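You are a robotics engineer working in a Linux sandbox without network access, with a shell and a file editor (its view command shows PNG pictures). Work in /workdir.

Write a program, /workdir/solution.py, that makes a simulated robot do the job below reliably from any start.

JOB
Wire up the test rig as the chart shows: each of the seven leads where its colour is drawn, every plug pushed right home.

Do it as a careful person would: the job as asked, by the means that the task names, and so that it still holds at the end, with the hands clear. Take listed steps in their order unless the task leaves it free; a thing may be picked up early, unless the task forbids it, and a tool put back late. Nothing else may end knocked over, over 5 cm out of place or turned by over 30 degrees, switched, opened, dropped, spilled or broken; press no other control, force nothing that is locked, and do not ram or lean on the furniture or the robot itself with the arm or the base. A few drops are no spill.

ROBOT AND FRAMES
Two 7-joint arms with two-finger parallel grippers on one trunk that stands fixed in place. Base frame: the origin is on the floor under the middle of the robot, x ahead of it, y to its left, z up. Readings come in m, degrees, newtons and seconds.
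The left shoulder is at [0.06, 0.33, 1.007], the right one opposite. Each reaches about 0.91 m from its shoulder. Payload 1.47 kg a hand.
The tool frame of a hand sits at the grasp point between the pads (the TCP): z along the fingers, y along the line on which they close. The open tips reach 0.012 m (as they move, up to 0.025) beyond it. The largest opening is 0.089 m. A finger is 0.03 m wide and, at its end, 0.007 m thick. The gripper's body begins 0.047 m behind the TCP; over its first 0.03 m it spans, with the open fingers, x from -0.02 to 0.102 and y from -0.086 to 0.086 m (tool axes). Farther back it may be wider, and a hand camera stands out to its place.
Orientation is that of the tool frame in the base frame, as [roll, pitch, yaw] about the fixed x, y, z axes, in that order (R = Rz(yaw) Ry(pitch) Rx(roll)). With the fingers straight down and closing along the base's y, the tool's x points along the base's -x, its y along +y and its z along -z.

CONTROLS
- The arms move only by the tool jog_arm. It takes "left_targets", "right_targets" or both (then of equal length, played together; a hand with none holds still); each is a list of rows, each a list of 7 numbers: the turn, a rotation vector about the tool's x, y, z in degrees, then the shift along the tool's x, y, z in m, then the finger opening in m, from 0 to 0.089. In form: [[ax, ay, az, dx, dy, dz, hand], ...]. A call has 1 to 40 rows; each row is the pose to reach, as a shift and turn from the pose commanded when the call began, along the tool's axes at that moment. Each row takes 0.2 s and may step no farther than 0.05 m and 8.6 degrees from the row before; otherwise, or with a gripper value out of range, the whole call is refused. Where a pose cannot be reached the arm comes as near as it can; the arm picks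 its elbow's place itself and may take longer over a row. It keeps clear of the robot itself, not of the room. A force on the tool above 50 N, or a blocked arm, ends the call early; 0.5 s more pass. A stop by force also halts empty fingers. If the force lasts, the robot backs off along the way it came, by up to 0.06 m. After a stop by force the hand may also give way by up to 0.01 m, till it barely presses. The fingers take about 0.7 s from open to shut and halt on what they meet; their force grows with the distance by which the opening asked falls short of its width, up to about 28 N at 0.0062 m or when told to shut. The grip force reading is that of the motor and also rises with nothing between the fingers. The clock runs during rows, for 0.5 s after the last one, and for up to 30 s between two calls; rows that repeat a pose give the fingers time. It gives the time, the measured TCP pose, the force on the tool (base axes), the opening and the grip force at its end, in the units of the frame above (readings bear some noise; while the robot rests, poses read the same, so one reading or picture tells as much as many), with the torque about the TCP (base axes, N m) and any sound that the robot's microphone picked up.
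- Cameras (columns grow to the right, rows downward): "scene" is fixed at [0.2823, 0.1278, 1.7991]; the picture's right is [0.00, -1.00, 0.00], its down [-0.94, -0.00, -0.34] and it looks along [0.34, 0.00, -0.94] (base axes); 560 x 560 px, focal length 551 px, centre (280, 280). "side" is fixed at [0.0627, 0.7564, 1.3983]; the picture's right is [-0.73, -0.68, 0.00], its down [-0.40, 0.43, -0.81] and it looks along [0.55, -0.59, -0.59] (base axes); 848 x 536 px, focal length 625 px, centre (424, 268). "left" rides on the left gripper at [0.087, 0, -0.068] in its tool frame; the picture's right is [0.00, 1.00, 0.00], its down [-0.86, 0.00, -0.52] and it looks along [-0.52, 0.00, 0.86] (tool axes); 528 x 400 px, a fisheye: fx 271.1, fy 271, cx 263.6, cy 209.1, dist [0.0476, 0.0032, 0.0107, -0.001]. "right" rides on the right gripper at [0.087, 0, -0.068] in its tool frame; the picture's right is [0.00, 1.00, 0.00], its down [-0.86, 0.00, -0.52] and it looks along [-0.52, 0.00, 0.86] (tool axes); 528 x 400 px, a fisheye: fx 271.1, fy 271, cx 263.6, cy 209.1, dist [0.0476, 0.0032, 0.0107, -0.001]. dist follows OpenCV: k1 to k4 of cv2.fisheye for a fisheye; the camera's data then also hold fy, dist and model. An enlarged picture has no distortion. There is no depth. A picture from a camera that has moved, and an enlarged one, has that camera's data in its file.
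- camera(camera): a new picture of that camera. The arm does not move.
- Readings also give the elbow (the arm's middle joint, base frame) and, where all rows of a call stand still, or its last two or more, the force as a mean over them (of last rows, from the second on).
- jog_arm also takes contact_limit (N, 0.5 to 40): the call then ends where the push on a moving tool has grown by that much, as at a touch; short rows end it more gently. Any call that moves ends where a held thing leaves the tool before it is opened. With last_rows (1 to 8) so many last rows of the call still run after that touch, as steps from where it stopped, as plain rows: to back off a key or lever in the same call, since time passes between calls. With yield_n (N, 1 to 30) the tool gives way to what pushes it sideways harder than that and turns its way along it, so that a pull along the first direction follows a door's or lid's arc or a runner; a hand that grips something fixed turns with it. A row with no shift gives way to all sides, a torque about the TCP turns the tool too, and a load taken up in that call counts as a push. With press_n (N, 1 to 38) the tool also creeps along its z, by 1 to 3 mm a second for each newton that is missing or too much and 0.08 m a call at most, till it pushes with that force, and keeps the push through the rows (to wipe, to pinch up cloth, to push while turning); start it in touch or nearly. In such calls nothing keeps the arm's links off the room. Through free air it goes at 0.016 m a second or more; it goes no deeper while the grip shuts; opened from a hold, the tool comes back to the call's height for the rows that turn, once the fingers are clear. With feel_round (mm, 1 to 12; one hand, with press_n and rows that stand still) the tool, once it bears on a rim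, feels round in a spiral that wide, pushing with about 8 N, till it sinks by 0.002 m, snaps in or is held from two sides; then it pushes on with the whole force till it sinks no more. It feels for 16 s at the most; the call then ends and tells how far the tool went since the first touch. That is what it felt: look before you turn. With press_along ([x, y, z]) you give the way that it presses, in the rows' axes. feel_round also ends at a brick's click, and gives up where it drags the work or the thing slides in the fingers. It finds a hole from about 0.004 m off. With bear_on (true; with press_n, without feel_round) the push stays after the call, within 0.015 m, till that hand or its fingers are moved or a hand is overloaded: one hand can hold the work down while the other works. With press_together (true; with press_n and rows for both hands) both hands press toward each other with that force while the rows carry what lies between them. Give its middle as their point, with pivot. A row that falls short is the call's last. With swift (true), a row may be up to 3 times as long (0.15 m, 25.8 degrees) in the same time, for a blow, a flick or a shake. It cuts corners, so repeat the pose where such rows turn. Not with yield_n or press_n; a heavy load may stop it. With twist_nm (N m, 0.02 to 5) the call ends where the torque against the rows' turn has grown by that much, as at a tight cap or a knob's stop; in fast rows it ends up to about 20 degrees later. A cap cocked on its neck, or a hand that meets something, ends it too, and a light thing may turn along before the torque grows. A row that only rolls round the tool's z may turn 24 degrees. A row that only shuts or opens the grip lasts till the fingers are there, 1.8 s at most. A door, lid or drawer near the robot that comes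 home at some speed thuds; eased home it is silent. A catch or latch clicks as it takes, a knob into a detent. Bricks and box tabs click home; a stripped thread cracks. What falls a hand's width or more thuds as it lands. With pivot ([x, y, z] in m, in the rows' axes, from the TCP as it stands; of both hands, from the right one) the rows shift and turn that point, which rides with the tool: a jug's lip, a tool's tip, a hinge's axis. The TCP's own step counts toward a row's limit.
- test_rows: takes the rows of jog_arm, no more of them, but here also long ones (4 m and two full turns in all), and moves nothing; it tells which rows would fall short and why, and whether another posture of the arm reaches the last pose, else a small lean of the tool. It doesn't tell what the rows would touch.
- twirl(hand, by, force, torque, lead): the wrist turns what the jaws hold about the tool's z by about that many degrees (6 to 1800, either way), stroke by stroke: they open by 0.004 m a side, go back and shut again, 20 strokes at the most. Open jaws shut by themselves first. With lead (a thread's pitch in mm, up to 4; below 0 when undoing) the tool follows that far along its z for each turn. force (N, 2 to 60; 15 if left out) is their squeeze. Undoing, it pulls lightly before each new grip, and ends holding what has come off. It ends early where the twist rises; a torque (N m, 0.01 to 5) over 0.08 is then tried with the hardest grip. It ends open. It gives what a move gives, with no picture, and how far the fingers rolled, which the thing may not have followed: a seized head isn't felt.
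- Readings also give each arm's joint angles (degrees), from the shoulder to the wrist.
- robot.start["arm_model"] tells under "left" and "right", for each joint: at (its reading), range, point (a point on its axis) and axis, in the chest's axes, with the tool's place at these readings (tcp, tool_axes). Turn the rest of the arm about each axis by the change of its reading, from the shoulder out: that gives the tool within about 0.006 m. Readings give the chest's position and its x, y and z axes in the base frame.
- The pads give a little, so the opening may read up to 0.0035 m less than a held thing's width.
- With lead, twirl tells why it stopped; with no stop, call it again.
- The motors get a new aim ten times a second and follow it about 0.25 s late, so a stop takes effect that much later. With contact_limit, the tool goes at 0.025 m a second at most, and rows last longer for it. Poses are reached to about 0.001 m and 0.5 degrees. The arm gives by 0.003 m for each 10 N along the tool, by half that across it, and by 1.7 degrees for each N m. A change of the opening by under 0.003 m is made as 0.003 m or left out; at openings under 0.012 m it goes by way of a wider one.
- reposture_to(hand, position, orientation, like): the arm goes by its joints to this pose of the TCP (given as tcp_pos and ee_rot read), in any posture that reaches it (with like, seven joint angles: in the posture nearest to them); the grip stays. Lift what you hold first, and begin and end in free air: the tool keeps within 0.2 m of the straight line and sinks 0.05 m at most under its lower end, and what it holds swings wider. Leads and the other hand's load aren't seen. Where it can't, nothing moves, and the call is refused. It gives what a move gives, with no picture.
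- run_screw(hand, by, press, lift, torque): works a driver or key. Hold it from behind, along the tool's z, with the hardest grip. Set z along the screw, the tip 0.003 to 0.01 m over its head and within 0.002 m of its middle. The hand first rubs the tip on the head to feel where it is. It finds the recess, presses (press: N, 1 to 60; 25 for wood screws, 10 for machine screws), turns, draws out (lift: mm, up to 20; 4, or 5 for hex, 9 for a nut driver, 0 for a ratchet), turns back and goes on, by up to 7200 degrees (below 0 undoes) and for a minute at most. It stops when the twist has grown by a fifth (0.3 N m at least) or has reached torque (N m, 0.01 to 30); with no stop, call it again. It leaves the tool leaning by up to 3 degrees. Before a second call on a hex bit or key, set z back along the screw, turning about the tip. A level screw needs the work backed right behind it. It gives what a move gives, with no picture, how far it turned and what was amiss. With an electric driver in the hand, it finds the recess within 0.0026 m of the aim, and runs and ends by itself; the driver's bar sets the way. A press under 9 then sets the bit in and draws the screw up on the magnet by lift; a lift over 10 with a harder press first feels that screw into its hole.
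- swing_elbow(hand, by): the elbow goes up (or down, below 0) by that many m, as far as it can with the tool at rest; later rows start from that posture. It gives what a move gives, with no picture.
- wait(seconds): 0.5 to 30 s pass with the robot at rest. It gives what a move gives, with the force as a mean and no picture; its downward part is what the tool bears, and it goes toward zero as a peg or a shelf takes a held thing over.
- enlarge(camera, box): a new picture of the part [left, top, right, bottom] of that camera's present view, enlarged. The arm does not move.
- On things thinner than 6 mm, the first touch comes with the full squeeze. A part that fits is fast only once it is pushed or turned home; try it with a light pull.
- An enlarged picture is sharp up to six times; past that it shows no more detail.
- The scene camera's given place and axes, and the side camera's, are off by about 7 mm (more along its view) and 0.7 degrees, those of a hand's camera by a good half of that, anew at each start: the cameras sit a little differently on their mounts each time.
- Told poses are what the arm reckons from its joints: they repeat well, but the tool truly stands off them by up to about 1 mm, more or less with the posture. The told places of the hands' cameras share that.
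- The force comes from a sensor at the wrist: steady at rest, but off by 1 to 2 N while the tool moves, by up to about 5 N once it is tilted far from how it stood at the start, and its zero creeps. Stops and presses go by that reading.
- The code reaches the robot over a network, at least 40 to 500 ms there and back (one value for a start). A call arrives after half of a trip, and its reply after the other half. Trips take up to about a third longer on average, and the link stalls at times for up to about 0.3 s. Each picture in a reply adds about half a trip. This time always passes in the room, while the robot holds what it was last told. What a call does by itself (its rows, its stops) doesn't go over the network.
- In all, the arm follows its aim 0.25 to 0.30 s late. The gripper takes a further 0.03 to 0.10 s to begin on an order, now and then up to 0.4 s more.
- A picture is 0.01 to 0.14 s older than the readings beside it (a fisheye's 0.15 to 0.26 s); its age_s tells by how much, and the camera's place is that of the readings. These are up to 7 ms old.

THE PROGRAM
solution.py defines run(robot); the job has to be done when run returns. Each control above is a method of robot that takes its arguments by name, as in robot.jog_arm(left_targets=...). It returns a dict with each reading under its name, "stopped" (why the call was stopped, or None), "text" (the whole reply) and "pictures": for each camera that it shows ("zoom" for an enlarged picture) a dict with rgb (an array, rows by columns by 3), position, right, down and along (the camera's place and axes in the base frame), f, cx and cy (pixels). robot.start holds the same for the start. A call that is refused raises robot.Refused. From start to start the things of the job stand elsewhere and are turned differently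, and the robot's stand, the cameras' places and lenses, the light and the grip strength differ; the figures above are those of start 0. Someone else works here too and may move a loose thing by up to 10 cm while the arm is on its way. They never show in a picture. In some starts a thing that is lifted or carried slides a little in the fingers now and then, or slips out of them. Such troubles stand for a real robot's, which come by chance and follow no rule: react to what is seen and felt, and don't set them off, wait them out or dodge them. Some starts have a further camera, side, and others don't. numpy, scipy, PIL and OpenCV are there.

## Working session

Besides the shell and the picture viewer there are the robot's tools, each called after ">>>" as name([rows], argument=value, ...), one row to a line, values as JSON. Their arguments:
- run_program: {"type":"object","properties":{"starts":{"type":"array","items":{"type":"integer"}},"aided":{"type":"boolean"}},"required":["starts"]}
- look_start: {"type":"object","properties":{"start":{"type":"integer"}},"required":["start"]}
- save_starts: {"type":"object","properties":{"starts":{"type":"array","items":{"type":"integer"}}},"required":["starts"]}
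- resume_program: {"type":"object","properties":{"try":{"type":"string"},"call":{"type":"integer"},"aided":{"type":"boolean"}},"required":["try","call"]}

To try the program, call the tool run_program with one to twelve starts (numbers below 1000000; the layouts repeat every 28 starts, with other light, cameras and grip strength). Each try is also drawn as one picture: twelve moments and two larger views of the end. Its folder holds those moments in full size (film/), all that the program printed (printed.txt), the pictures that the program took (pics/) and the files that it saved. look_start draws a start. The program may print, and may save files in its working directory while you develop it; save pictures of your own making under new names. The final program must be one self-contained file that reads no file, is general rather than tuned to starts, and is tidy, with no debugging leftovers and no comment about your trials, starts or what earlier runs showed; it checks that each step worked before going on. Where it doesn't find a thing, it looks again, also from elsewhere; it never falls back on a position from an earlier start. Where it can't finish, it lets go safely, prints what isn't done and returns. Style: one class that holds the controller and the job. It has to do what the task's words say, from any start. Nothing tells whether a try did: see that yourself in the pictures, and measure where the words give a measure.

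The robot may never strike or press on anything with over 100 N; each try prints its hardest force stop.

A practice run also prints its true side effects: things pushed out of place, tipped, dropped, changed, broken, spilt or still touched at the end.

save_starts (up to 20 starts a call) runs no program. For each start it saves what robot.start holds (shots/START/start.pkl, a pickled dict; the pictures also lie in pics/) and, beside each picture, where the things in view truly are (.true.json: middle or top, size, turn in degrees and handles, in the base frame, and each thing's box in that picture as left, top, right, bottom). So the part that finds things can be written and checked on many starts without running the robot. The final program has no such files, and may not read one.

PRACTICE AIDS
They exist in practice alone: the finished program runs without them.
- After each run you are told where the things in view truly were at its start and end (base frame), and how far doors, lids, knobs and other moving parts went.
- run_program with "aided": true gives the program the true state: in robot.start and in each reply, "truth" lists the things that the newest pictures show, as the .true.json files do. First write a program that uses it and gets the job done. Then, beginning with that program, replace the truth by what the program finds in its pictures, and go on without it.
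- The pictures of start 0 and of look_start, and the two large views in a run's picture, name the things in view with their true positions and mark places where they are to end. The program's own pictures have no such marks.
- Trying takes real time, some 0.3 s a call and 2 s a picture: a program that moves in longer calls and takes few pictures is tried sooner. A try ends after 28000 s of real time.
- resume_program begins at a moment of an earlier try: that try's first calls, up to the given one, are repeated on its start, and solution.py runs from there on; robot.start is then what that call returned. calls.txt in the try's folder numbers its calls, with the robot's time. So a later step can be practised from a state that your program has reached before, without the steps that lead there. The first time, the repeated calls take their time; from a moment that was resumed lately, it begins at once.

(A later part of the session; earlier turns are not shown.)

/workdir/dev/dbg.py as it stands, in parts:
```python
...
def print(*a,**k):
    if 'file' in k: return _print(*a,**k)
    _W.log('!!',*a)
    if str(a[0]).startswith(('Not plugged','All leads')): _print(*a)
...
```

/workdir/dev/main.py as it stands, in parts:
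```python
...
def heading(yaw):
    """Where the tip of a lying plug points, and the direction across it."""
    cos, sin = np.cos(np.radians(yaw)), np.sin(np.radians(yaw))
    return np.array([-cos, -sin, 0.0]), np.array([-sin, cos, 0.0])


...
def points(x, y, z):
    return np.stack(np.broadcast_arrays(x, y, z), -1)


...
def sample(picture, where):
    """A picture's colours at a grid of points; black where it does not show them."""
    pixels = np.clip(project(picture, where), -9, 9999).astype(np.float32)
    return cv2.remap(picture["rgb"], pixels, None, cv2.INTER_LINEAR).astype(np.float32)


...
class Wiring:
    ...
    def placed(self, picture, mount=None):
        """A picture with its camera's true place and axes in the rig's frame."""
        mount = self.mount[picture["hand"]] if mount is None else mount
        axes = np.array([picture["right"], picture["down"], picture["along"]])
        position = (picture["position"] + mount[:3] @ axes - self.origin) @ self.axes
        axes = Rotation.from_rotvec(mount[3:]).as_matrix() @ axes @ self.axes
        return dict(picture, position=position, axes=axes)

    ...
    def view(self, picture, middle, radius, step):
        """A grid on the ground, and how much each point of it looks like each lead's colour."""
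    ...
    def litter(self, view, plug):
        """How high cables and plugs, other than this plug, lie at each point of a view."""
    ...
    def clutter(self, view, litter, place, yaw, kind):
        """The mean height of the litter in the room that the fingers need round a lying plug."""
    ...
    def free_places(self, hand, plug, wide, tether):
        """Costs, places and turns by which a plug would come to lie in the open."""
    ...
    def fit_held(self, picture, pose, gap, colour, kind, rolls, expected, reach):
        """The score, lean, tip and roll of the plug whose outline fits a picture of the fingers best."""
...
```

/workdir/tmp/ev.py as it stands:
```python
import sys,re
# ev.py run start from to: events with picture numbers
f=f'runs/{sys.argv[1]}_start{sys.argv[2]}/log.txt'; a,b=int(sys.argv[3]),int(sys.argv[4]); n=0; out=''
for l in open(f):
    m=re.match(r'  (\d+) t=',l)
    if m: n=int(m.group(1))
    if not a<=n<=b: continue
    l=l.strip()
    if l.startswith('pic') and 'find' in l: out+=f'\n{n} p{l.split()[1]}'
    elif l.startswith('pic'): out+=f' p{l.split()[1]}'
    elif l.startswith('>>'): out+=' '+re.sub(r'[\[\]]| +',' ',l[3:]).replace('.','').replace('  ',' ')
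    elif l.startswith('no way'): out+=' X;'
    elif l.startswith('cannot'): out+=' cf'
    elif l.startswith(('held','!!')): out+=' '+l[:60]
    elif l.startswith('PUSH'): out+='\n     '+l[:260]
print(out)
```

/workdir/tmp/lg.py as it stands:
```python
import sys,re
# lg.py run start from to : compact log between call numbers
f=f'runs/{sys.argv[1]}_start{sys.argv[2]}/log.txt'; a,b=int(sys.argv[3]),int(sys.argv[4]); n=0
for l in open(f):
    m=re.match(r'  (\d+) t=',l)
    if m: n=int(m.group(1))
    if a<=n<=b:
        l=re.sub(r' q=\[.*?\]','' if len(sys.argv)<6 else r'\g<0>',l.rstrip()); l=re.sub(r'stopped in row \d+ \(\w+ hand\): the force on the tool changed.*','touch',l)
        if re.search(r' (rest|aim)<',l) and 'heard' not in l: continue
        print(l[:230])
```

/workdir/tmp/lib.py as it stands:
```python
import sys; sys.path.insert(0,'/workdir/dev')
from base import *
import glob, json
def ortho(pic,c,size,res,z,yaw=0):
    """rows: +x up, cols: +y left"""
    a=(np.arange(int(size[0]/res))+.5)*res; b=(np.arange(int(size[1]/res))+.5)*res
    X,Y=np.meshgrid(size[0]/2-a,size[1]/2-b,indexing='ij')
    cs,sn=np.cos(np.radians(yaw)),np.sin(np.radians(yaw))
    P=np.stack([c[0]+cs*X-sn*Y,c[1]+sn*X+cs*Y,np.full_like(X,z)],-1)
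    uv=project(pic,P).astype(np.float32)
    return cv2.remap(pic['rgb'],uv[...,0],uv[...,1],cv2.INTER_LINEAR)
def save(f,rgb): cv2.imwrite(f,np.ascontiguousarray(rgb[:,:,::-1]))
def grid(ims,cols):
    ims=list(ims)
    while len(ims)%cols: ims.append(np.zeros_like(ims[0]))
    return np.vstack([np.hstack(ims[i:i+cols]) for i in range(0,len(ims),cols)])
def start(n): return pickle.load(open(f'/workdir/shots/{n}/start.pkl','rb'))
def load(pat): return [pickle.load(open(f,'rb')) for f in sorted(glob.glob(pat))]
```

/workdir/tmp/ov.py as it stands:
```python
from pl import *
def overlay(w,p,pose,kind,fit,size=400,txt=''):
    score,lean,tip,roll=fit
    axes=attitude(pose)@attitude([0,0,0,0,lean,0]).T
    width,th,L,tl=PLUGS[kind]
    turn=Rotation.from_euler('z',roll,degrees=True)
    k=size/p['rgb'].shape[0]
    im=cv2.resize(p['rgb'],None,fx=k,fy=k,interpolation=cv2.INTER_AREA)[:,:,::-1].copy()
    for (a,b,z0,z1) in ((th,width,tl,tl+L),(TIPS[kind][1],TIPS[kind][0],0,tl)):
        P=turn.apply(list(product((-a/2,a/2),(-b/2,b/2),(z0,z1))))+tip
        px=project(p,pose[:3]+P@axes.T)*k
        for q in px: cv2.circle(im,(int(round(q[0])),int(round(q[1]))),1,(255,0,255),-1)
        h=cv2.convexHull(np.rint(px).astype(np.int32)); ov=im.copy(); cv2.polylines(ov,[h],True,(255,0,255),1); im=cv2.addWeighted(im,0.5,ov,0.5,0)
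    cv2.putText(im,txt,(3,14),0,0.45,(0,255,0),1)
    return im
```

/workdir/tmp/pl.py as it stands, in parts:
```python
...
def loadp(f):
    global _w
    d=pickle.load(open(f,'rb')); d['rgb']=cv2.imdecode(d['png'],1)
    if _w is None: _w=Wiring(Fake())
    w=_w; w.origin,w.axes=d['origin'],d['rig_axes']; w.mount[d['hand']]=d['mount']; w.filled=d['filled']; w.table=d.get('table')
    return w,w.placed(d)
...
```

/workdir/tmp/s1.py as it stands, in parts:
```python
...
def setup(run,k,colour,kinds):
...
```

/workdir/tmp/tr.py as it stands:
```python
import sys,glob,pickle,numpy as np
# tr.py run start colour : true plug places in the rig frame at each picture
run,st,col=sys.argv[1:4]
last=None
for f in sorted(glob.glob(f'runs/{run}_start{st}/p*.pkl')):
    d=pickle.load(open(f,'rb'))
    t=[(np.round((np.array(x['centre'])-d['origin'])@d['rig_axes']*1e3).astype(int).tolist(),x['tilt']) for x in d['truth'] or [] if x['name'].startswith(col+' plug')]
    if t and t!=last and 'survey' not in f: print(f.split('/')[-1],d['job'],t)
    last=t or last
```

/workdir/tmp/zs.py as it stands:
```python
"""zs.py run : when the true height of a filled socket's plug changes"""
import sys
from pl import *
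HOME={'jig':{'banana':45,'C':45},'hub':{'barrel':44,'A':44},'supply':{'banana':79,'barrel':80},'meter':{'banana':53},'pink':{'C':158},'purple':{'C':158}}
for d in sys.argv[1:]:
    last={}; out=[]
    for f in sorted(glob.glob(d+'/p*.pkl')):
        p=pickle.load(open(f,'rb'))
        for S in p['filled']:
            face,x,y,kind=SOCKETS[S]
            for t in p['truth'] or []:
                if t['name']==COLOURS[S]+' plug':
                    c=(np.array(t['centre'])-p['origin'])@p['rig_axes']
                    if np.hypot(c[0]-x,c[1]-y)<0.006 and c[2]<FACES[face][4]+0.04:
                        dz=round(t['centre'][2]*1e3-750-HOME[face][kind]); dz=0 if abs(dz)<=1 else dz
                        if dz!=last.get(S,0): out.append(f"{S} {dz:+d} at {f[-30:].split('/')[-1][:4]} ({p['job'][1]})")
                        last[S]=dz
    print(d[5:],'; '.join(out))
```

View /workdir/tmp/m.png

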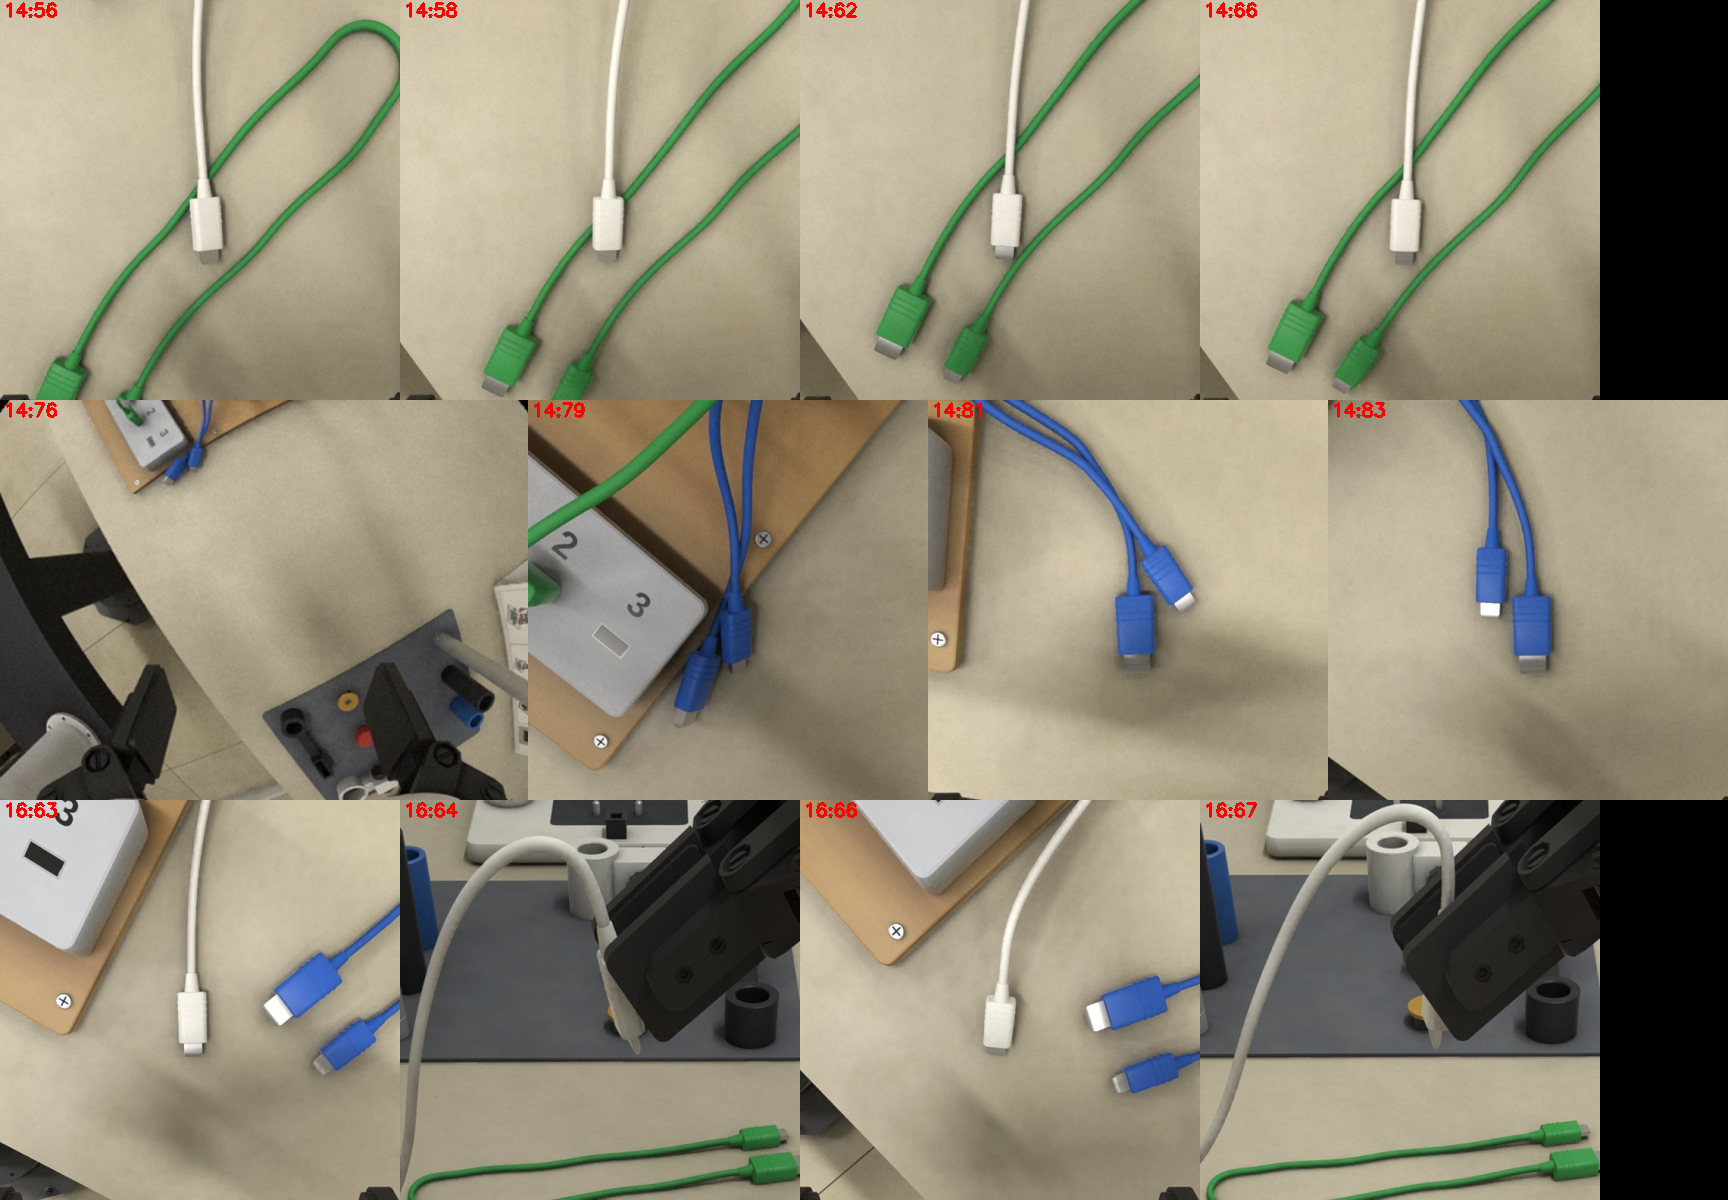

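```bash
cd /workdir && python tmp/tr.py 041 16 white | tail -9; python tmp/lg.py 041 16 583 612 | cut -c1-200; python tmp/lg.py 041 14 423 456 | cut -c1-150; cat tmp/pl.py; cat tmp/s1.py
```

```text
p057_find_plugs.pkl ('white', 'hub 1') [([-20, -289, 4], 90), ([-2, -304, 4], 90)]
p059_find_plugs.pkl ('white', 'hub 1') [([-72, -346, 5], 83), ([-34, -305, 4], 90)]
p061_gauge.pkl ('white', 'hub 1') [([14, -292, 199], 7), ([-37, -308, 9], 66)]
p062_find_plugs.pkl ('white', 'jig DATA') [([-23, -157, 44], 3), ([-49, -302, 4], 90)]
p064_gauge.pkl ('white', 'jig DATA') [([-23, -157, 44], 3), ([12, -241, 199], 13)]
p065_find_plugs.pkl ('white', 'jig DATA') [([-23, -157, 44], 2), ([-62, -308, 7], 62)]
p067_gauge.pkl ('white', 'jig DATA') [([-23, -157, 44], 2), ([7, -242, 199], 8)]
p068_gauge.pkl ('white', 'jig DATA') [([-24, -157, 44], 1), ([8, -243, 200], 7)]
p069_find_plugs.pkl ('white', 'jig DATA') [([-24, -157, 44], 1), ([12, -34, 48], 58)]
  pic 62 find_plugs
  detect (-48,-303,0 30 C 1.10) (26,-266,0 200 Ce 0.62) (-20,-287,0 210 Ce 0.54) (-24,-338,0 250 Ce 0.53)
  pic 63 look_closely
  detect (-47,-303,0 32 C 1.17) (20,-267,0 204 Ce 0.63) (-20,-287,0 208 Ce 0.58) (-26,-340,0 248 Ce 0.53)
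>> take C [ -47. -303.    0.] 32
  589 t=1044 reach_for<take r [-33.1 -292.7 25.1 | 32 -22.1 0] F=[0.2, 0.7, 0.2] gap=22.7
  590 t=1047 touch_down<reach_for r [-33.0 -294.8 0.1 | 32 -21.8 -0] F=[0.2, 0.7, 0.4] gap=22.7 touch
  591 t=1048 fingers<take r [-32.9 -294.8 0.2 | 32 -21.8 -0] F=[0.1, 0.5, 0.7] gap=13.1
  592 t=1051 gauge<deliver r [20.3 -240.9 215.2 | 12 4.8 0] F=[-0.1, 0.6, 0.1] gap=13.1
  593 t=1054 reposture<gauge r [19.6 -240.3 215.2 | 12 55.2 0] F=[0.9, 0.3, 0.2] gap=13.1
  pic 64 gauge
  held 20 lean 70/68 tip -1.7 -29.3 roll 0 true tilt 13 vs 15 err [2.1 0.  3.1]
  595 t=1060 deliver<take r [-17.0 -283.4 39.9 | 32 -22.1 -0] F=[0.1, 0.5, 0.4] gap=13.1
  596 t=1061 deliver<take r [-32.8 -294.8 24.8 | 32 -22.2 -0] F=[0.1, 0.5, -0.2] gap=13.1
  597 t=1064 touch_down<deliver r [-32.9 -294.0 0.3 | 32 -21.7 0] F=[0.3, 0.7, 0.1] gap=13.1 touch
!! white to jig DATA: the plug sits badly in the fingers
  598 t=1065 fingers<let_go r [-32.9 -294.0 0.3 | 32 -21.7 0] F=[0.0, 0.6, -0.1] gap=20.8
  599 t=1067 let_go<fill r [-33.0 -293.9 50.1 | 32 -21.7 0] F=[0.1, 0.7, 0.0] gap=20.8
  602 t=1071 reposture<rest r [-136.1 -501.5 299.5 | 90 -0.0 0] F=[-0.1, 0.3, 0.4] gap=20.8
  pic 65 find_plugs
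  detect (-62,-305,0 50 C 0.96) (-28,-270,0 20 Ce 0.67) (3,-261,0 190 Ce 0.54) (-25,-339,0 250 Ce 0.54)
  pic 66 look_closely
  detect (-60,-308,0 44 C 1.17) (6,-266,0 196 Ce 0.71) (-32,-282,0 220 Ce 0.65) (-26,-340,0 252 Ce 0.55)
>> take C [ -60. -308.    0.] 44
  610 t=1085 reach_for<take r [-46.6 -295.8 25.6 | 44 -14.9 0] F=[0.3, 0.5, -0.1] gap=22.7
  611 t=1088 touch_down<reach_for r [-48.0 -294.9 -0.2 | 44 -14.9 0] F=[0.0, 0.7, 0.4] gap=22.7 touch
  612 t=1089 fingers<take r [-48.1 -294.9 -0.2 | 44 -14.9 0] F=[0.0, 0.6, 0.0] gap=12.8
  pic 53 find_plugs
  detect (-15,-397,0 40 Ce 1.06) (92,-269,0 220 Ce 0.75) (69,-293,0 50 Ce 0.67) (49,-322,0 230 Ce 0.64) (29,-347,0 50 Ce 0.58)
  pic 54 look_closely
  detect (-15,-398,0 44 Ce 1.14) (37,-340,0 232 Ce 0.71) (8,-376,0 228 Ce 0.61)
>> shift C on edge [ -15. -398.    0.] 44
  429 t=913 reach_for<shift r [-5.8 -389.4 27.1 | 44 -8.1 -10] F=[0.4, -0.3, 0.3] gap=17.8
  430 t=916 touch_down<reach_for r [-5.2 -389.7 2.2 | 44 -8.3 -10] F=[0.7, -0.3, 0.3] gap=17.8 touch
  431 t=918 fingers<shift r [-5.2 -389.7 2.1 | 44 -8.3 -10] F=[0.3, -0.6, 0.0] gap=8.5
  432 t=922 shift<_m r [9.3 -411.1 24.3 | 43 -7.6 -50] F=[0.8, -0.2, -1.5] gap=8.5
  433 t=924 touch_down<shift r [9.3 -410.9 11.3 | 44 -7.6 -50] F=[0.7, -0.5, -1.3] gap=8.5
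  434 t=926 fingers<shift r [9.2 -411.0 11.4 | 44 -8.1 -50] F=[1.4, -0.3, 0.1] gap=18.1
  435 t=928 shift<_m r [-1.4 -395.5 57.0 | 44 -8.1 -50] F=[0.6, -0.7, -1.1] gap=18.1
  438 t=934 reposture<rest r [-186.1 -652.2 299.6 | 90 0.1 0] F=[1.0, -0.4, 0.0] gap=18.1
  pic 55 find_plugs
  detect (-1,-417,0 60 C 1.11) (95,-271,0 220 Ce 0.81) (70,-292,0 40 Ce 0.68) (56,-315,0 60 Ce 0.60) (42,-337,0 60 Ce 0.57)
  pic 56 look_closely
  detect (-2,-418,0 64 C 1.19) (34,-349,0 240 Ce 0.63) (12,-389,0 244 Ce 0.58)
>> take C [  -2. -418.    0.] 64
   no way
>> shift C [  -2. -418.    0.] 64
  446 t=950 reach_for<shift r [6.2 -402.3 32.6 | 64 8.1 10] F=[1.0, -0.3, 0.7] gap=22.9
  447 t=953 touch_down<reach_for r [6.0 -402.6 6.9 | 64 7.8 10] F=[0.4, -0.3, 1.1] gap=22.9 touch
  448 t=955 fingers<shift r [6.0 -402.7 6.9 | 64 7.8 10] F=[0.4, -0.7, 0.6] gap=13.7
  449 t=957 shift<_m r [-22.1 -405.1 18.9 | 64 8.1 10] F=[0.5, -0.5, 0.2] gap=13.7
  450 t=960 touch_down<shift r [-23.0 -404.3 7.7 | 64 8.2 10] F=[0.4, 0.1, 2.0] gap=13.7 touch
  451 t=962 fingers<shift r [-23.1 -404.4 7.2 | 64 8.1 10] F=[0.6, -0.4, 1.2] gap=23.3
  452 t=964 shift<_m r [-19.9 -409.6 61.6 | 64 8.2 10] F=[0.3, -0.5, 0.4] gap=23.3
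  455 t=969 reposture<rest r [-186.2 -652.3 299.9 | 90 0.2 0] F=[0.4, -0.4, 0.3] gap=23.3
import sys; sys.path.insert(0,'/workdir/dev'); sys.path.insert(0,'/workdir/tmp')
import pickle,glob,cv2,numpy as np
import main as W
from main import *
from lib import save,grid,start
class Fake:
    def __init__(s,n=0): s.start=start(n)
    class Refused(Exception): pass
_w=None
def loadp(f):
    global _w
    d=pickle.load(open(f,'rb')); d['rgb']=cv2.imdecode(d['png'],1)
    if _w is None: _w=Wiring(Fake())
    w=_w; w.origin,w.axes=d['origin'],d['rig_axes']; w.mount[d['hand']]=d['mount']; w.filled=d['filled']; w.table=d.get('table')
    return w,w.placed(d)
def view(a):
    """x up, y left"""
    return np.ascontiguousarray(a[::-1,::-1])
def truths(w,d):
    out=[]
    for t in d.get('truth') or []:
        if 'plug' in t['name']:
            out.append((t['name'].split()[0],(np.array(t['centre'])-w.origin)@w.axes,t['yaw']+90,t['tilt'],t['size']))
    return out
import sys
from pl import *
def setup(run,k,colour,kinds):
    fw=glob.glob(f'runs/{run}/p{k-1:03d}_*.pkl')[0]; f=glob.glob(f'runs/{run}/p{k:03d}_*.pkl')[0]
    st=pickle.load(open(sorted(glob.glob(f'runs/{run}/state_*.pkl'))[0],'rb'))
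    d0=pickle.load(open(fw,'rb')); d0['rgb']=cv2.imdecode(d0['png'],1)
    d=pickle.load(open(f,'rb')); d['rgb']=cv2.imdecode(d['png'],1)
    w,_=loadp(f); w.joints=st['joints']; w.filled={n:None for n in w.filled}; h=d['hand']
    wide=w.view(d0,np.array([0.02,MIDDLE+SIDE[h]*0.32,0]),0.24,0.001)
    v=w.view(d,d['about'],0.08,0.0005); plugs=w.detect(v,colour,kinds,range(0,360,4))
    return w,h,wide,plugs[0]
if __name__=='__main__':
  for run,k,c,kd,t in (('038_start15',44,'grey',['barrel'],'supply 12V'),('038_start15',46,'grey',['barrel'],'supply 12V'),('038_start15',48,'grey',['barrel'],'supply 12V')):
    w,h,wide,plug=setup(run,k,c,kd); g=w.steep_grips(h,plug); fp=w.free_places(h,plug,wide,w.sockets[t])
    print(run,k,plug['place'],plug['yaw'],len(g),len(fp),[(round(x[0],1),np.round(x[1],3),x[2]) for x in g[:2]])
```

```bash
cd /workdir && cat tmp/g1.py; grep -h "held " runs/041_start*/log.txt runs/037_start*/log.txt | wc -l; python - <<'E'
import re,glob,collections,numpy as np
d=collections.defaultdict(list)
for f in glob.glob('runs/041_start*/log.txt')+glob.glob('runs/037_start*/log.txt'):
    for l in open(f):
        if l.startswith('=='): job=' '.join(l.split()[1:4]).replace(' call','')
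        m=re.match(r'  held (-?\d+) lean (\d+)/(\d+) tip (\S+) (\S+) roll (\S+)',l)
        if m: d[job].append((int(m.group(1)),float(m.group(5)),int(m.group(2))-int(m.group(3))))
for k,v in d.items():
    v=np.array(v); print(k,len(v),'score',np.percentile(v[:,0],[0,10,50]).round(),'reach',np.percentile(v[:,1],[0,10,50,90,100]).round(1),'dl',np.percentile(v[:,2],[0,10,50,90,100]).round())
E
```

```text
import sys,time
from ov import *
from multiprocessing import Pool
def one(f):
    w,p=loadp(f); pose,gap,kind,rolls,expected,reach=pickle.load(open(f[:-3]+"arg","rb"))
    t=time.time(); fit=w.fit_held(p,pose,gap,p["job"][0],kind,rolls,expected,reach); t=time.time()-t
    tr=[x for x in truths(w,p) if np.linalg.norm(x[1]-pose[:3])<0.04]
    sc,lean,tip,roll=fit; axes=attitude(pose)@attitude([0,0,0,0,lean,0]).T
    c=pose[:3]+axes@(tip+[0,0,(PLUGS[kind][2]+PLUGS[kind][3])/2])
    txt=f"{f[9:-10].replace('start','')} {p['job'][0][:3]} {kind[0]} s{sc*1e3:.0f} l{lean:.0f}/{expected:.0f} tip {tip[0]*1e3:.1f} {tip[2]*1e3:.1f} r{roll:.0f}"
    bad=False; e=None
    if tr:
        e=(c-tr[0][1])*1e3; txt+=f" | tilt {tr[0][3]} err {e[0]:.1f} {e[1]:.1f} {e[2]:.1f}"; dl=abs(abs(lean-pose[4])-tr[0][3]); bad=dl>5 or max(abs(e[[0,2]]))>3; e=[*e,dl]
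    odd=not tr and (lean-expected>8 or lean-expected<-12)
    return txt+(' BAD' if bad else ' ODD' if odd else ''),overlay(w,p,pose,kind,fit,300,txt[:34]),bad or odd,t,e,(f,lean,tip)
if __name__=='__main__':
    fs=sorted(sum((glob.glob(a) for a in sys.argv[1:]),[]))
    with Pool(2) as P: R=P.map(one,fs)
    for r in R:
        if r[2]: print(r[0])
    print('bad',sum(r[2] for r in R),'of',len(R),'time',np.mean([r[3] for r in R]))
    E=np.array([r[4] for r in R if r[4] is not None]); print(np.round(np.percentile(E,[2,10,50,90,98],axis=0).T,1))
    pickle.dump([r[5] for r in R],open('/workdir/tmp/g1_last.pkl','wb'))
    ims=[r[1] for r in R if r[2]][:20]
    if ims:
        while len(ims)%5: ims.append(ims[0]*0)
        cv2.imwrite('/workdir/tmp/m.png',np.vstack([np.hstack(ims[i:i+5]) for i in range(0,len(ims),5)]))
423
red supply + 31 score [31. 34. 38.] reach [-46.3 -45.5 -42.7 -41.7 -41. ] dl [-10.  -2.   0.   2.   4.]
red meter A 26 score [32. 35. 38.] reach [-46.5 -45.8 -42.6 -41.1 -37.5] dl [-10.  -4.   0.   1.   6.]
black supply - 30 score [23. 27. 32.] reach [-49.5 -47.  -43.2 -41.4 -37.1] dl [-16. -10.   0.   2.   6.]
black jig - 26 score [26. 27. 31.] reach [-47.  -45.  -43.3 -40.7 -38.1] dl [-18.  -8.   0.   1.   4.]
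grey supply 12V 24 score [29. 31. 32.] reach [-39.5 -38.7 -36.2 -35.  -33.7] dl [-2. -1.  0.  1.  2.]
grey hub 12V 26 score [23. 28. 32.] reach [-43.2 -39.6 -36.8 -34.7 -29.2] dl [-8. -3.  0.  2.  6.]
yellow jig + 56 score [-1. 32. 36.] reach [-51.8 -45.4 -42.7 -40.4 -38.8] dl [-16. -12.   0.   2.   6.]
yellow meter COM 35 score [17. 24. 35.] reach [-52.  -45.1 -42.  -35.8 -35.2] dl [-20.  -9.   0.   1.   6.]
white hub 1 31 score [ 7. 12. 19.] reach [-39.5 -38.3 -36.8 -32.3 -27.2] dl [-12.  -6.   0.   2.  20.]
white jig DATA 32 score [11. 13. 19.] reach [-37.5 -35.2 -33.3 -29.7 -25.8] dl [-14.  -6.   0.  14.  24.]
green hub 2 20 score [16. 20. 26.] reach [-39.5 -38.4 -36.  -30.7 -29.8] dl [-18.  -2.   2.   3.  10.]
green purple phone 31 score [14. 22. 24.] reach [-41.2 -32.5 -27.5 -25.2 -23.2] dl [-6.  0.  0.  4. 22.]
blue hub 3 20 score [16. 19. 23.] reach [-39.8 -39.2 -35.8 -31.  -29.8] dl [-16.  -8.   2.   4.   6.]
blue pink phone 15 score [20. 20. 21.] reach [-37.  -30.5 -27.2 -25.8 -25. ] dl [-2. -2.  0.  3.  6.]
```

```bash
cd /workdir && cat tmp/ov.py; cat > tmp/g3.py <<'E'
import sys
from ov import *
from multiprocessing import Pool
def one(f):
    w,p=loadp(f); pose,gap,kind,rolls,expected,reach=pickle.load(open(f[:-3]+"arg","rb"))
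    fit=w.fit_held(p,pose,gap,p["job"][0],kind,rolls,expected,reach)
    sc,lean,tip,roll=fit
    txt=f"{f[5:8]}_{f[14:-10].replace('/p',':')} s{sc*1e3:.0f} l{lean:.0f}/{expected:.0f} {tip[2]*1e3:.1f}/{reach*1e3:.0f}"
    return overlay(w,p,pose,kind,fit,260,txt)
if __name__=='__main__':
    fs=[f for f in sorted(sum((glob.glob(a) for a in sys.argv[2:]),[])) if pickle.load(open(f,'rb'))['job'][0]==sys.argv[1]]
    with Pool(4) as P: ims=P.map(one,fs[:28])
    while len(ims)%7: ims.append(ims[0]*0)
    cv2.imwrite('/workdir/tmp/m.png',np.vstack([np.hstack(ims[i:i+7]) for i in range(0,len(ims),7)]))
E
python tmp/g3.py white 'runs/041_start*/*gauge.pkl'; nproc
```

```text
from pl import *
def overlay(w,p,pose,kind,fit,size=400,txt=''):
    score,lean,tip,roll=fit
    axes=attitude(pose)@attitude([0,0,0,0,lean,0]).T
    width,th,L,tl=PLUGS[kind]
    turn=Rotation.from_euler('z',roll,degrees=True)
    k=size/p['rgb'].shape[0]
    im=cv2.resize(p['rgb'],None,fx=k,fy=k,interpolation=cv2.INTER_AREA)[:,:,::-1].copy()
    for (a,b,z0,z1) in ((th,width,tl,tl+L),(TIPS[kind][1],TIPS[kind][0],0,tl)):
        P=turn.apply(list(product((-a/2,a/2),(-b/2,b/2),(z0,z1))))+tip
        px=project(p,pose[:3]+P@axes.T)*k
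        for q in px: cv2.circle(im,(int(round(q[0])),int(round(q[1]))),1,(255,0,255),-1)
        h=cv2.convexHull(np.rint(px).astype(np.int32)); ov=im.copy(); cv2.polylines(ov,[h],True,(255,0,255),1); im=cv2.addWeighted(im,0.5,ov,0.5,0)
    cv2.putText(im,txt,(3,14),0,0.45,(0,255,0),1)
    return im
2
```

View /workdir/tmp/m.png

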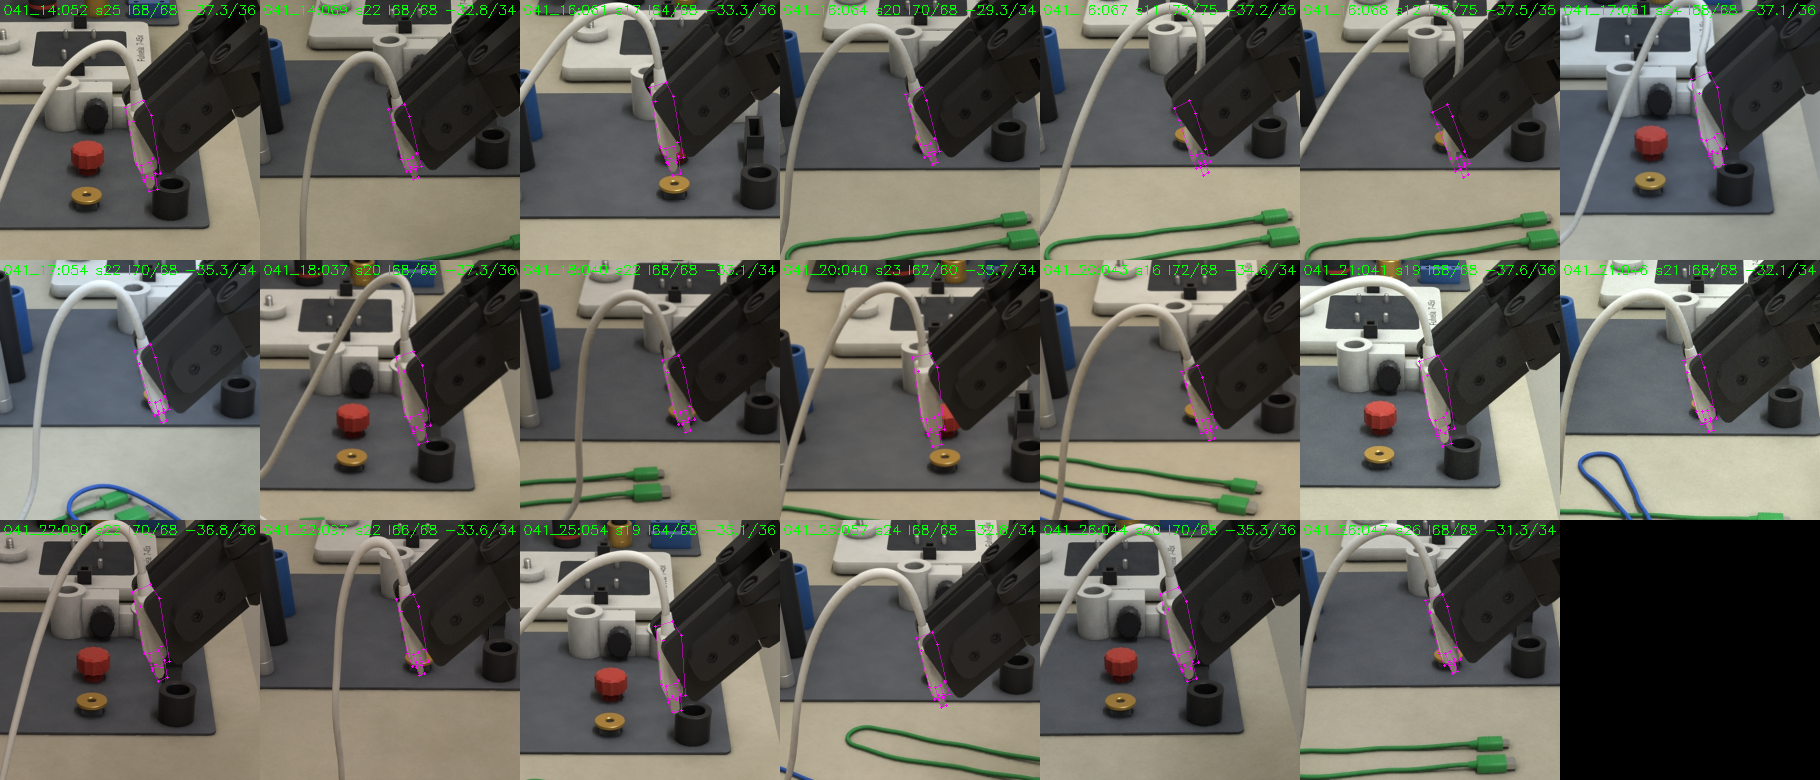

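```bash
cd /workdir && cat > tmp/s2.py <<'E'
import sys
from s1 import *
ims=[]
for run,k,c,kd,t in eval(sys.argv[1]):
    w,h,wide,plug=setup(run,k,c,kd); fp=w.free_places(h,plug,wide,w.sockets[t])
    print(run,k,np.round(plug['place']*1e3),plug['yaw'],[(round(x[0],1),np.round(x[1][:2]*1e3).tolist(),x[2],round(5000*w.clutter(wide,w.litter(wide,plug),x[1],plug['yaw']+x[2],plug['kind']),1)) for x in fp[:4]])
    d0=pickle.load(open(glob.glob(f'runs/{run}/p{k-1:03d}_*.pkl')[0],'rb')); d0['rgb']=cv2.imdecode(d0['png'],1)
    im=sample(w.placed(d0),points(wide['x'],wide['y'],0.004)).astype(np.uint8)[:,:,::-1].copy()
    L=w.litter(wide,plug); im[L>0.001]=im[L>0.001]//2+np.uint8([100,0,100])
    def px(p): return (int((p[1]-wide['y'][0,0])*1e3),int((p[0]-wide['x'][0,0])*1e3))
    for i,(cost,p,turn) in enumerate(fp[:5]):
        f=heading(plug['yaw']+turn)[0]; cv2.arrowedLine(im,px(p-0.013*f),px(p+0.02*f),(0,0,255) if i==0 else (255,255,0),2 if i==0 else 1)
    cv2.circle(im,px(plug['place']),5,(0,0,0),1)
    ims.append(view(im)[60:420])
while len(ims)%3: ims.append(ims[0]*0)
cv2.imwrite('tmp/m.png',np.vstack([np.hstack(ims[i:i+3]) for i in range(0,len(ims),3)]))
E
python tmp/s2.py "[('041_start14',k,'white',['C','C on edge'],'hub 1') for k in (54,56,62)]+[('041_start14',81,'blue',['A'],'hub 3'),('041_start22',21,'black',['banana'],'supply -'),('041_start22',29,'black',['banana'],'supply -')]"
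```

```text
041_start14 54 [ -15. -398.    0.] 44 [(np.float64(0.1), [0.0, -420.0], 0, np.float64(0.0)), (np.float64(0.1), [-45.0, -405.0], 0, np.float64(0.0)), (np.float64(0.1), [-45.0, -390.0], 0, np.float64(0.0)), (np.float64(0.2), [-30.0, -420.0], 0, np.float64(0.0))]
041_start14 56 [  -2. -418.    0.] 64 [(np.float64(0.1), [-30.0, -420.0], 0, np.float64(0.0)), (np.float64(0.1), [-30.0, -405.0], 0, np.float64(0.0)), (np.float64(0.1), [-30.0, -435.0], 0, np.float64(0.0)), (np.float64(0.2), [-45.0, -420.0], 0, np.float64(0.0))]
041_start14 62 [ -39. -435.    0.] 56 [(np.float64(0.2), [-60.0, -420.0], 0, np.float64(0.0)), (np.float64(0.2), [-75.0, -405.0], 0, np.float64(0.0)), (np.float64(0.3), [-60.0, -405.0], 0, np.float64(0.0)), (np.float64(0.3), [-90.0, -405.0], 0, np.float64(0.0))]
041_start14 81 [ -48. -334.    0.] 12 [(np.float64(0.2), [-45.0, -390.0], 0, np.float64(0.0)), (np.float64(0.2), [-60.0, -390.0], 0, np.float64(0.0)), (np.float64(0.2), [-75.0, -375.0], 0, np.float64(0.0)), (np.float64(0.3), [-75.0, -390.0], 0, np.float64(0.0))]
041_start22 21 [-37. 150.   0.] 332 [(np.float64(0.1), [-30.0, 185.0], 0, np.float64(0.0)), (np.float64(0.1), [-45.0, 185.0], 0, np.float64(0.0)), (np.float64(0.2), [-75.0, 170.0], 0, np.float64(0.0)), (np.float64(0.2), [-15.0, 185.0], 0, np.float64(0.0))]
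041_start22 29 [-64. 163.   0.] 336 [(np.float64(0.2), [-60.0, 215.0], 0, np.float64(0.0)), (np.float64(0.3), [-60.0, 230.0], 0, np.float64(0.0)), (np.float64(0.3), [-45.0, 230.0], 0, np.float64(0.0)), (np.float64(0.3), [-45.0, 215.0], 0, np.float64(0.1))]
```

View /workdir/tmp/m.png

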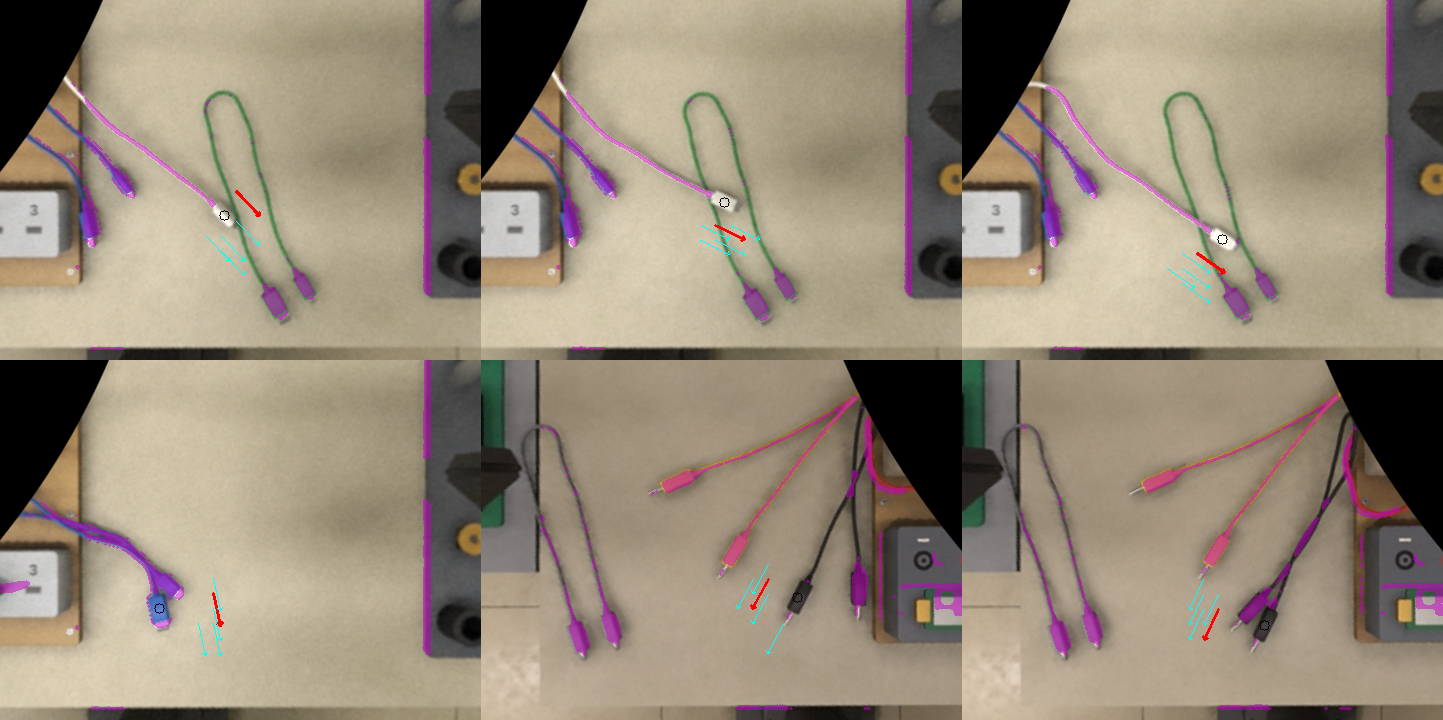

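```bash
cd /workdir && python tmp/ev.py 041 26 441 712 | cut -c1-420; grep -h "PUSH jig DATA" runs/041_start*/log.txt | cut -c1-150; python tmp/zs.py runs/041_start{17,18,20,21,25,26}
```

```text
 cf
447 p51 p52 shift C on edge  -10 -473 0 64
464 p53 p54 take C  -47 -463 0 64 p55 held 26 lean 54/60 tip -4.2 -23.5 roll 0
     PUSH purple phone L54 FAIL (-0.7,0.2)-3.7:7 (-0.9,0.1)-3.7:8 (0.7,0.2)-3.5:6 (-0.8,-0.9)-3.7:6 (-0.8,0.9)-3.8:6 (0.9,-0.8)-5.0:9 (0.2,0.8)-4.9:6 (-1.9,-0.9)-5.1:6 (-1.5,0.9)-5.0:6 (0.9,-0.8)-5.1:6 (1.5,0.4)-5.2:6 (-1.8,-0.5)-5.0:7 (1.7,-0.1)-5.0:6 (-0.5,-1.9)- p56 held 25 lean 68/60 tip -3.2 -27.7 roll 90 !! green to purple phone: the plug sits badly in the fingers
532 p57 p58 shift C on edge  -46 -466 0 40
549 p59 p60 take C on edge  -72 -450 0 28 p61 held 17 lean 76/68 tip -5.5 -30.1 roll 90 !! green to purple phone: the plug sits badly in the fingers
570 p62 p63 nudge C on edge  -69 -449 0 24
584 p64 p65 nudge C  -71 -454 0 0
598 p66 p67 take C  -97 -452 0 356 p68 held 26 lean 75/75 tip -2.7 -32.0 roll 0
     PUSH purple phone L75 FAIL (-0.6,0.1)-1.5:6 -1.5:8 -0.7:10 -0.1:12 -0.0:15 -0.0:17 (-1.1,0.5)0.1:19 | miss [ 0.  -0.2] p69 held 26 lean 75/75 tip -2.7 -32.2 roll 0
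     PUSH purple phone L75 FAIL (-0.9,-0.4)-1.2:6 (-2.5,-0.2)-1.7:6 (-0.3,-0.1)-0.9:7 -0.9:9 -0.9:11 0.5:13 0.6:16 (-1.3,0.3)0.6:18 (-1.2,0.3)0.7:20 | miss [ 0.  -0.2] p70 held 25 lean 75/75 tip -2.2 -32.5 roll 0
     PUSH purple phone L75 OK (-0.8,-0.1)-0.7:5 -0.3:8 0.1:10 1.2:12 1.1:14 1.2:17 (-1.7,0.4)1.2:19 | 1.0:3 0.9:7 0.9:9 1.1:11 1.4:14 1.8:16 (7.9,0.5)5.0:15* | miss [ 0.  -0.2]
666 p71 p72 take A  -13 -363 0 32 p73 held 23 lean 74/68 tip -2.2 -29.8 roll 0 !! blue to hub 3: the plug sits badly in the fingers
687 p74 p75 take A  -12 -363 0 36 p76 held 19 lean 65/75 tip -7.7 -35.5 roll 0
     PUSH hub 3 L65 OK (0.2,-0.3)2.6:7 3.5:10 4.4:12 (0.3,-0.2)8.6:9* 8.6:15 | miss [ 0.  -0.3] cf
  PUSH jig DATA L68 OK (0.4,0.1)-0.1:5 0.3:8 1.4:10 1.9:12 2.4:15 (-0.5,0.5)4.7:14* | miss [0.  0.1]
  PUSH jig DATA L73 FAIL (-0.5,0.3)5.3:8 5.4:12 | (-0.1,-1.1)5.1:12 (2.0,-1.4)5.2:11 (0.2,-2.0)5.1:11 (0.6,-0.5)5.1:12 (1.1,-2.4)5.2:12 (0.7,0.0)5.3:1
  PUSH jig DATA L75 FAIL (-1.1,0.4)6.3:6 7.2:9 7.3:13 7.2:17 (-3.2,0.5)7.3:22 | 7.4:0 10.3:0 12.2:1 12.1:6 12.1:10 12.0:16 (7.2,-0.2)11.9:18 (7.1,0.0)
  PUSH jig DATA L70 OK (0.5,0.1)0.9:5 1.3:7 1.6:9 2.6:11 2.8:13 3.3:16 3.8:17 (-0.7,0.3)6.1:18* | miss [0.  0.1]
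  PUSH jig DATA L68 OK (0.2,-0.6)0.0:6 0.4:8 0.6:10 1.7:12 2.6:14 (-1.3,-0.5)5.1:14* | miss [ 0.  -0.6]
  PUSH jig DATA L72 OK (-0.5,0.2)0.1:6 0.4:10 1.5:11 2.0:13 (-1.7,0.1)5.6:12* | miss [0.  0.2]
  PUSH jig DATA L68 OK (-0.3,-0.5)-1.3:5 -0.9:8 0.3:10 0.7:12 1.2:14 (-1.4,-0.3)3.6:15* | miss [ 0.  -0.5]
  PUSH jig DATA L66 OK (0.0,-0.2)1.4:6 1.8:10 2.8:12 3.7:15 (-0.5,-0.5)5.5:15* | miss [ 0.  -0.2]
  PUSH jig DATA L68 OK (-0.2,-0.2)-0.7:5 -0.6:8 -0.3:12 | (-3.5,-0.1)-0.5:9 (-3.3,0.3)-0.9:9 (-3.2,-0.9)0.0:8 0.4:10 1.2:10 1.6:12 2.3:16 3.6:17 (-6.2
  PUSH jig DATA L68 OK (0.6,-0.2)-2.2:5 -1.8:9 -1.5:11 -0.5:13 0.6:15 (-0.2,-0.9)2.7:15* | miss [ 0.  -0.2]
041_start17 
041_start18 
041_start20 
041_start21 
041_start25 jig DATA +2 at p058 (hub 2)
041_start26 
```

```bash
cd /workdir && grep -h "PUSH jig DATA" runs/041_start25/log.txt; python tmp/tr.py 041 25 white | tail -4;  python tmp/tr.py 041 18 white | tail -3; python - <<'E'
import cv2,numpy as np
ims=[cv2.imread(f'runs/041_start{s}/film.png')[600:] for s in (25,18,21)]
cv2.imwrite('tmp/m.png',np.vstack(ims))
E
```

```text
  PUSH jig DATA L68 OK (-0.2,-0.2)-0.7:5 -0.6:8 -0.3:12 | (-3.5,-0.1)-0.5:9 (-3.3,0.3)-0.9:9 (-3.2,-0.9)0.0:8 0.4:10 1.2:10 1.6:12 2.3:16 3.6:17 (-6.2,-0.7)4.4:19 | 1.2:3 1.1:7 1.1:10 1.6:11 1.9:14 2.2:17 3.6:18 (8.2,-0.8)5.1:18* | miss [-0.9 -0.8]
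p054_gauge.pkl ('white', 'hub 1') [([-18, -293, 199], 7), ([-56, -312, 11], 56)]
p055_find_plugs.pkl ('white', 'jig DATA') [([-23, -161, 45], 0), ([-62, -310, 4], 90)]
p057_gauge.pkl ('white', 'jig DATA') [([-23, -161, 45], 0), ([13, -243, 197], 13)]
p058_find_plugs.pkl ('green', 'hub 2') [([-23, -161, 45], 1), ([-1, -45, 47], 9)]
p038_find_plugs.pkl ('white', 'jig DATA') [([-25, -157, 46], 2), ([-89, -288, 5], 90)]
p040_gauge.pkl ('white', 'jig DATA') [([-25, -157, 46], 2), ([13, -241, 198], 13)]
p041_find_plugs.pkl ('green', 'hub 2') [([-24, -158, 46], 2), ([-1, -44, 47], 3)]
```

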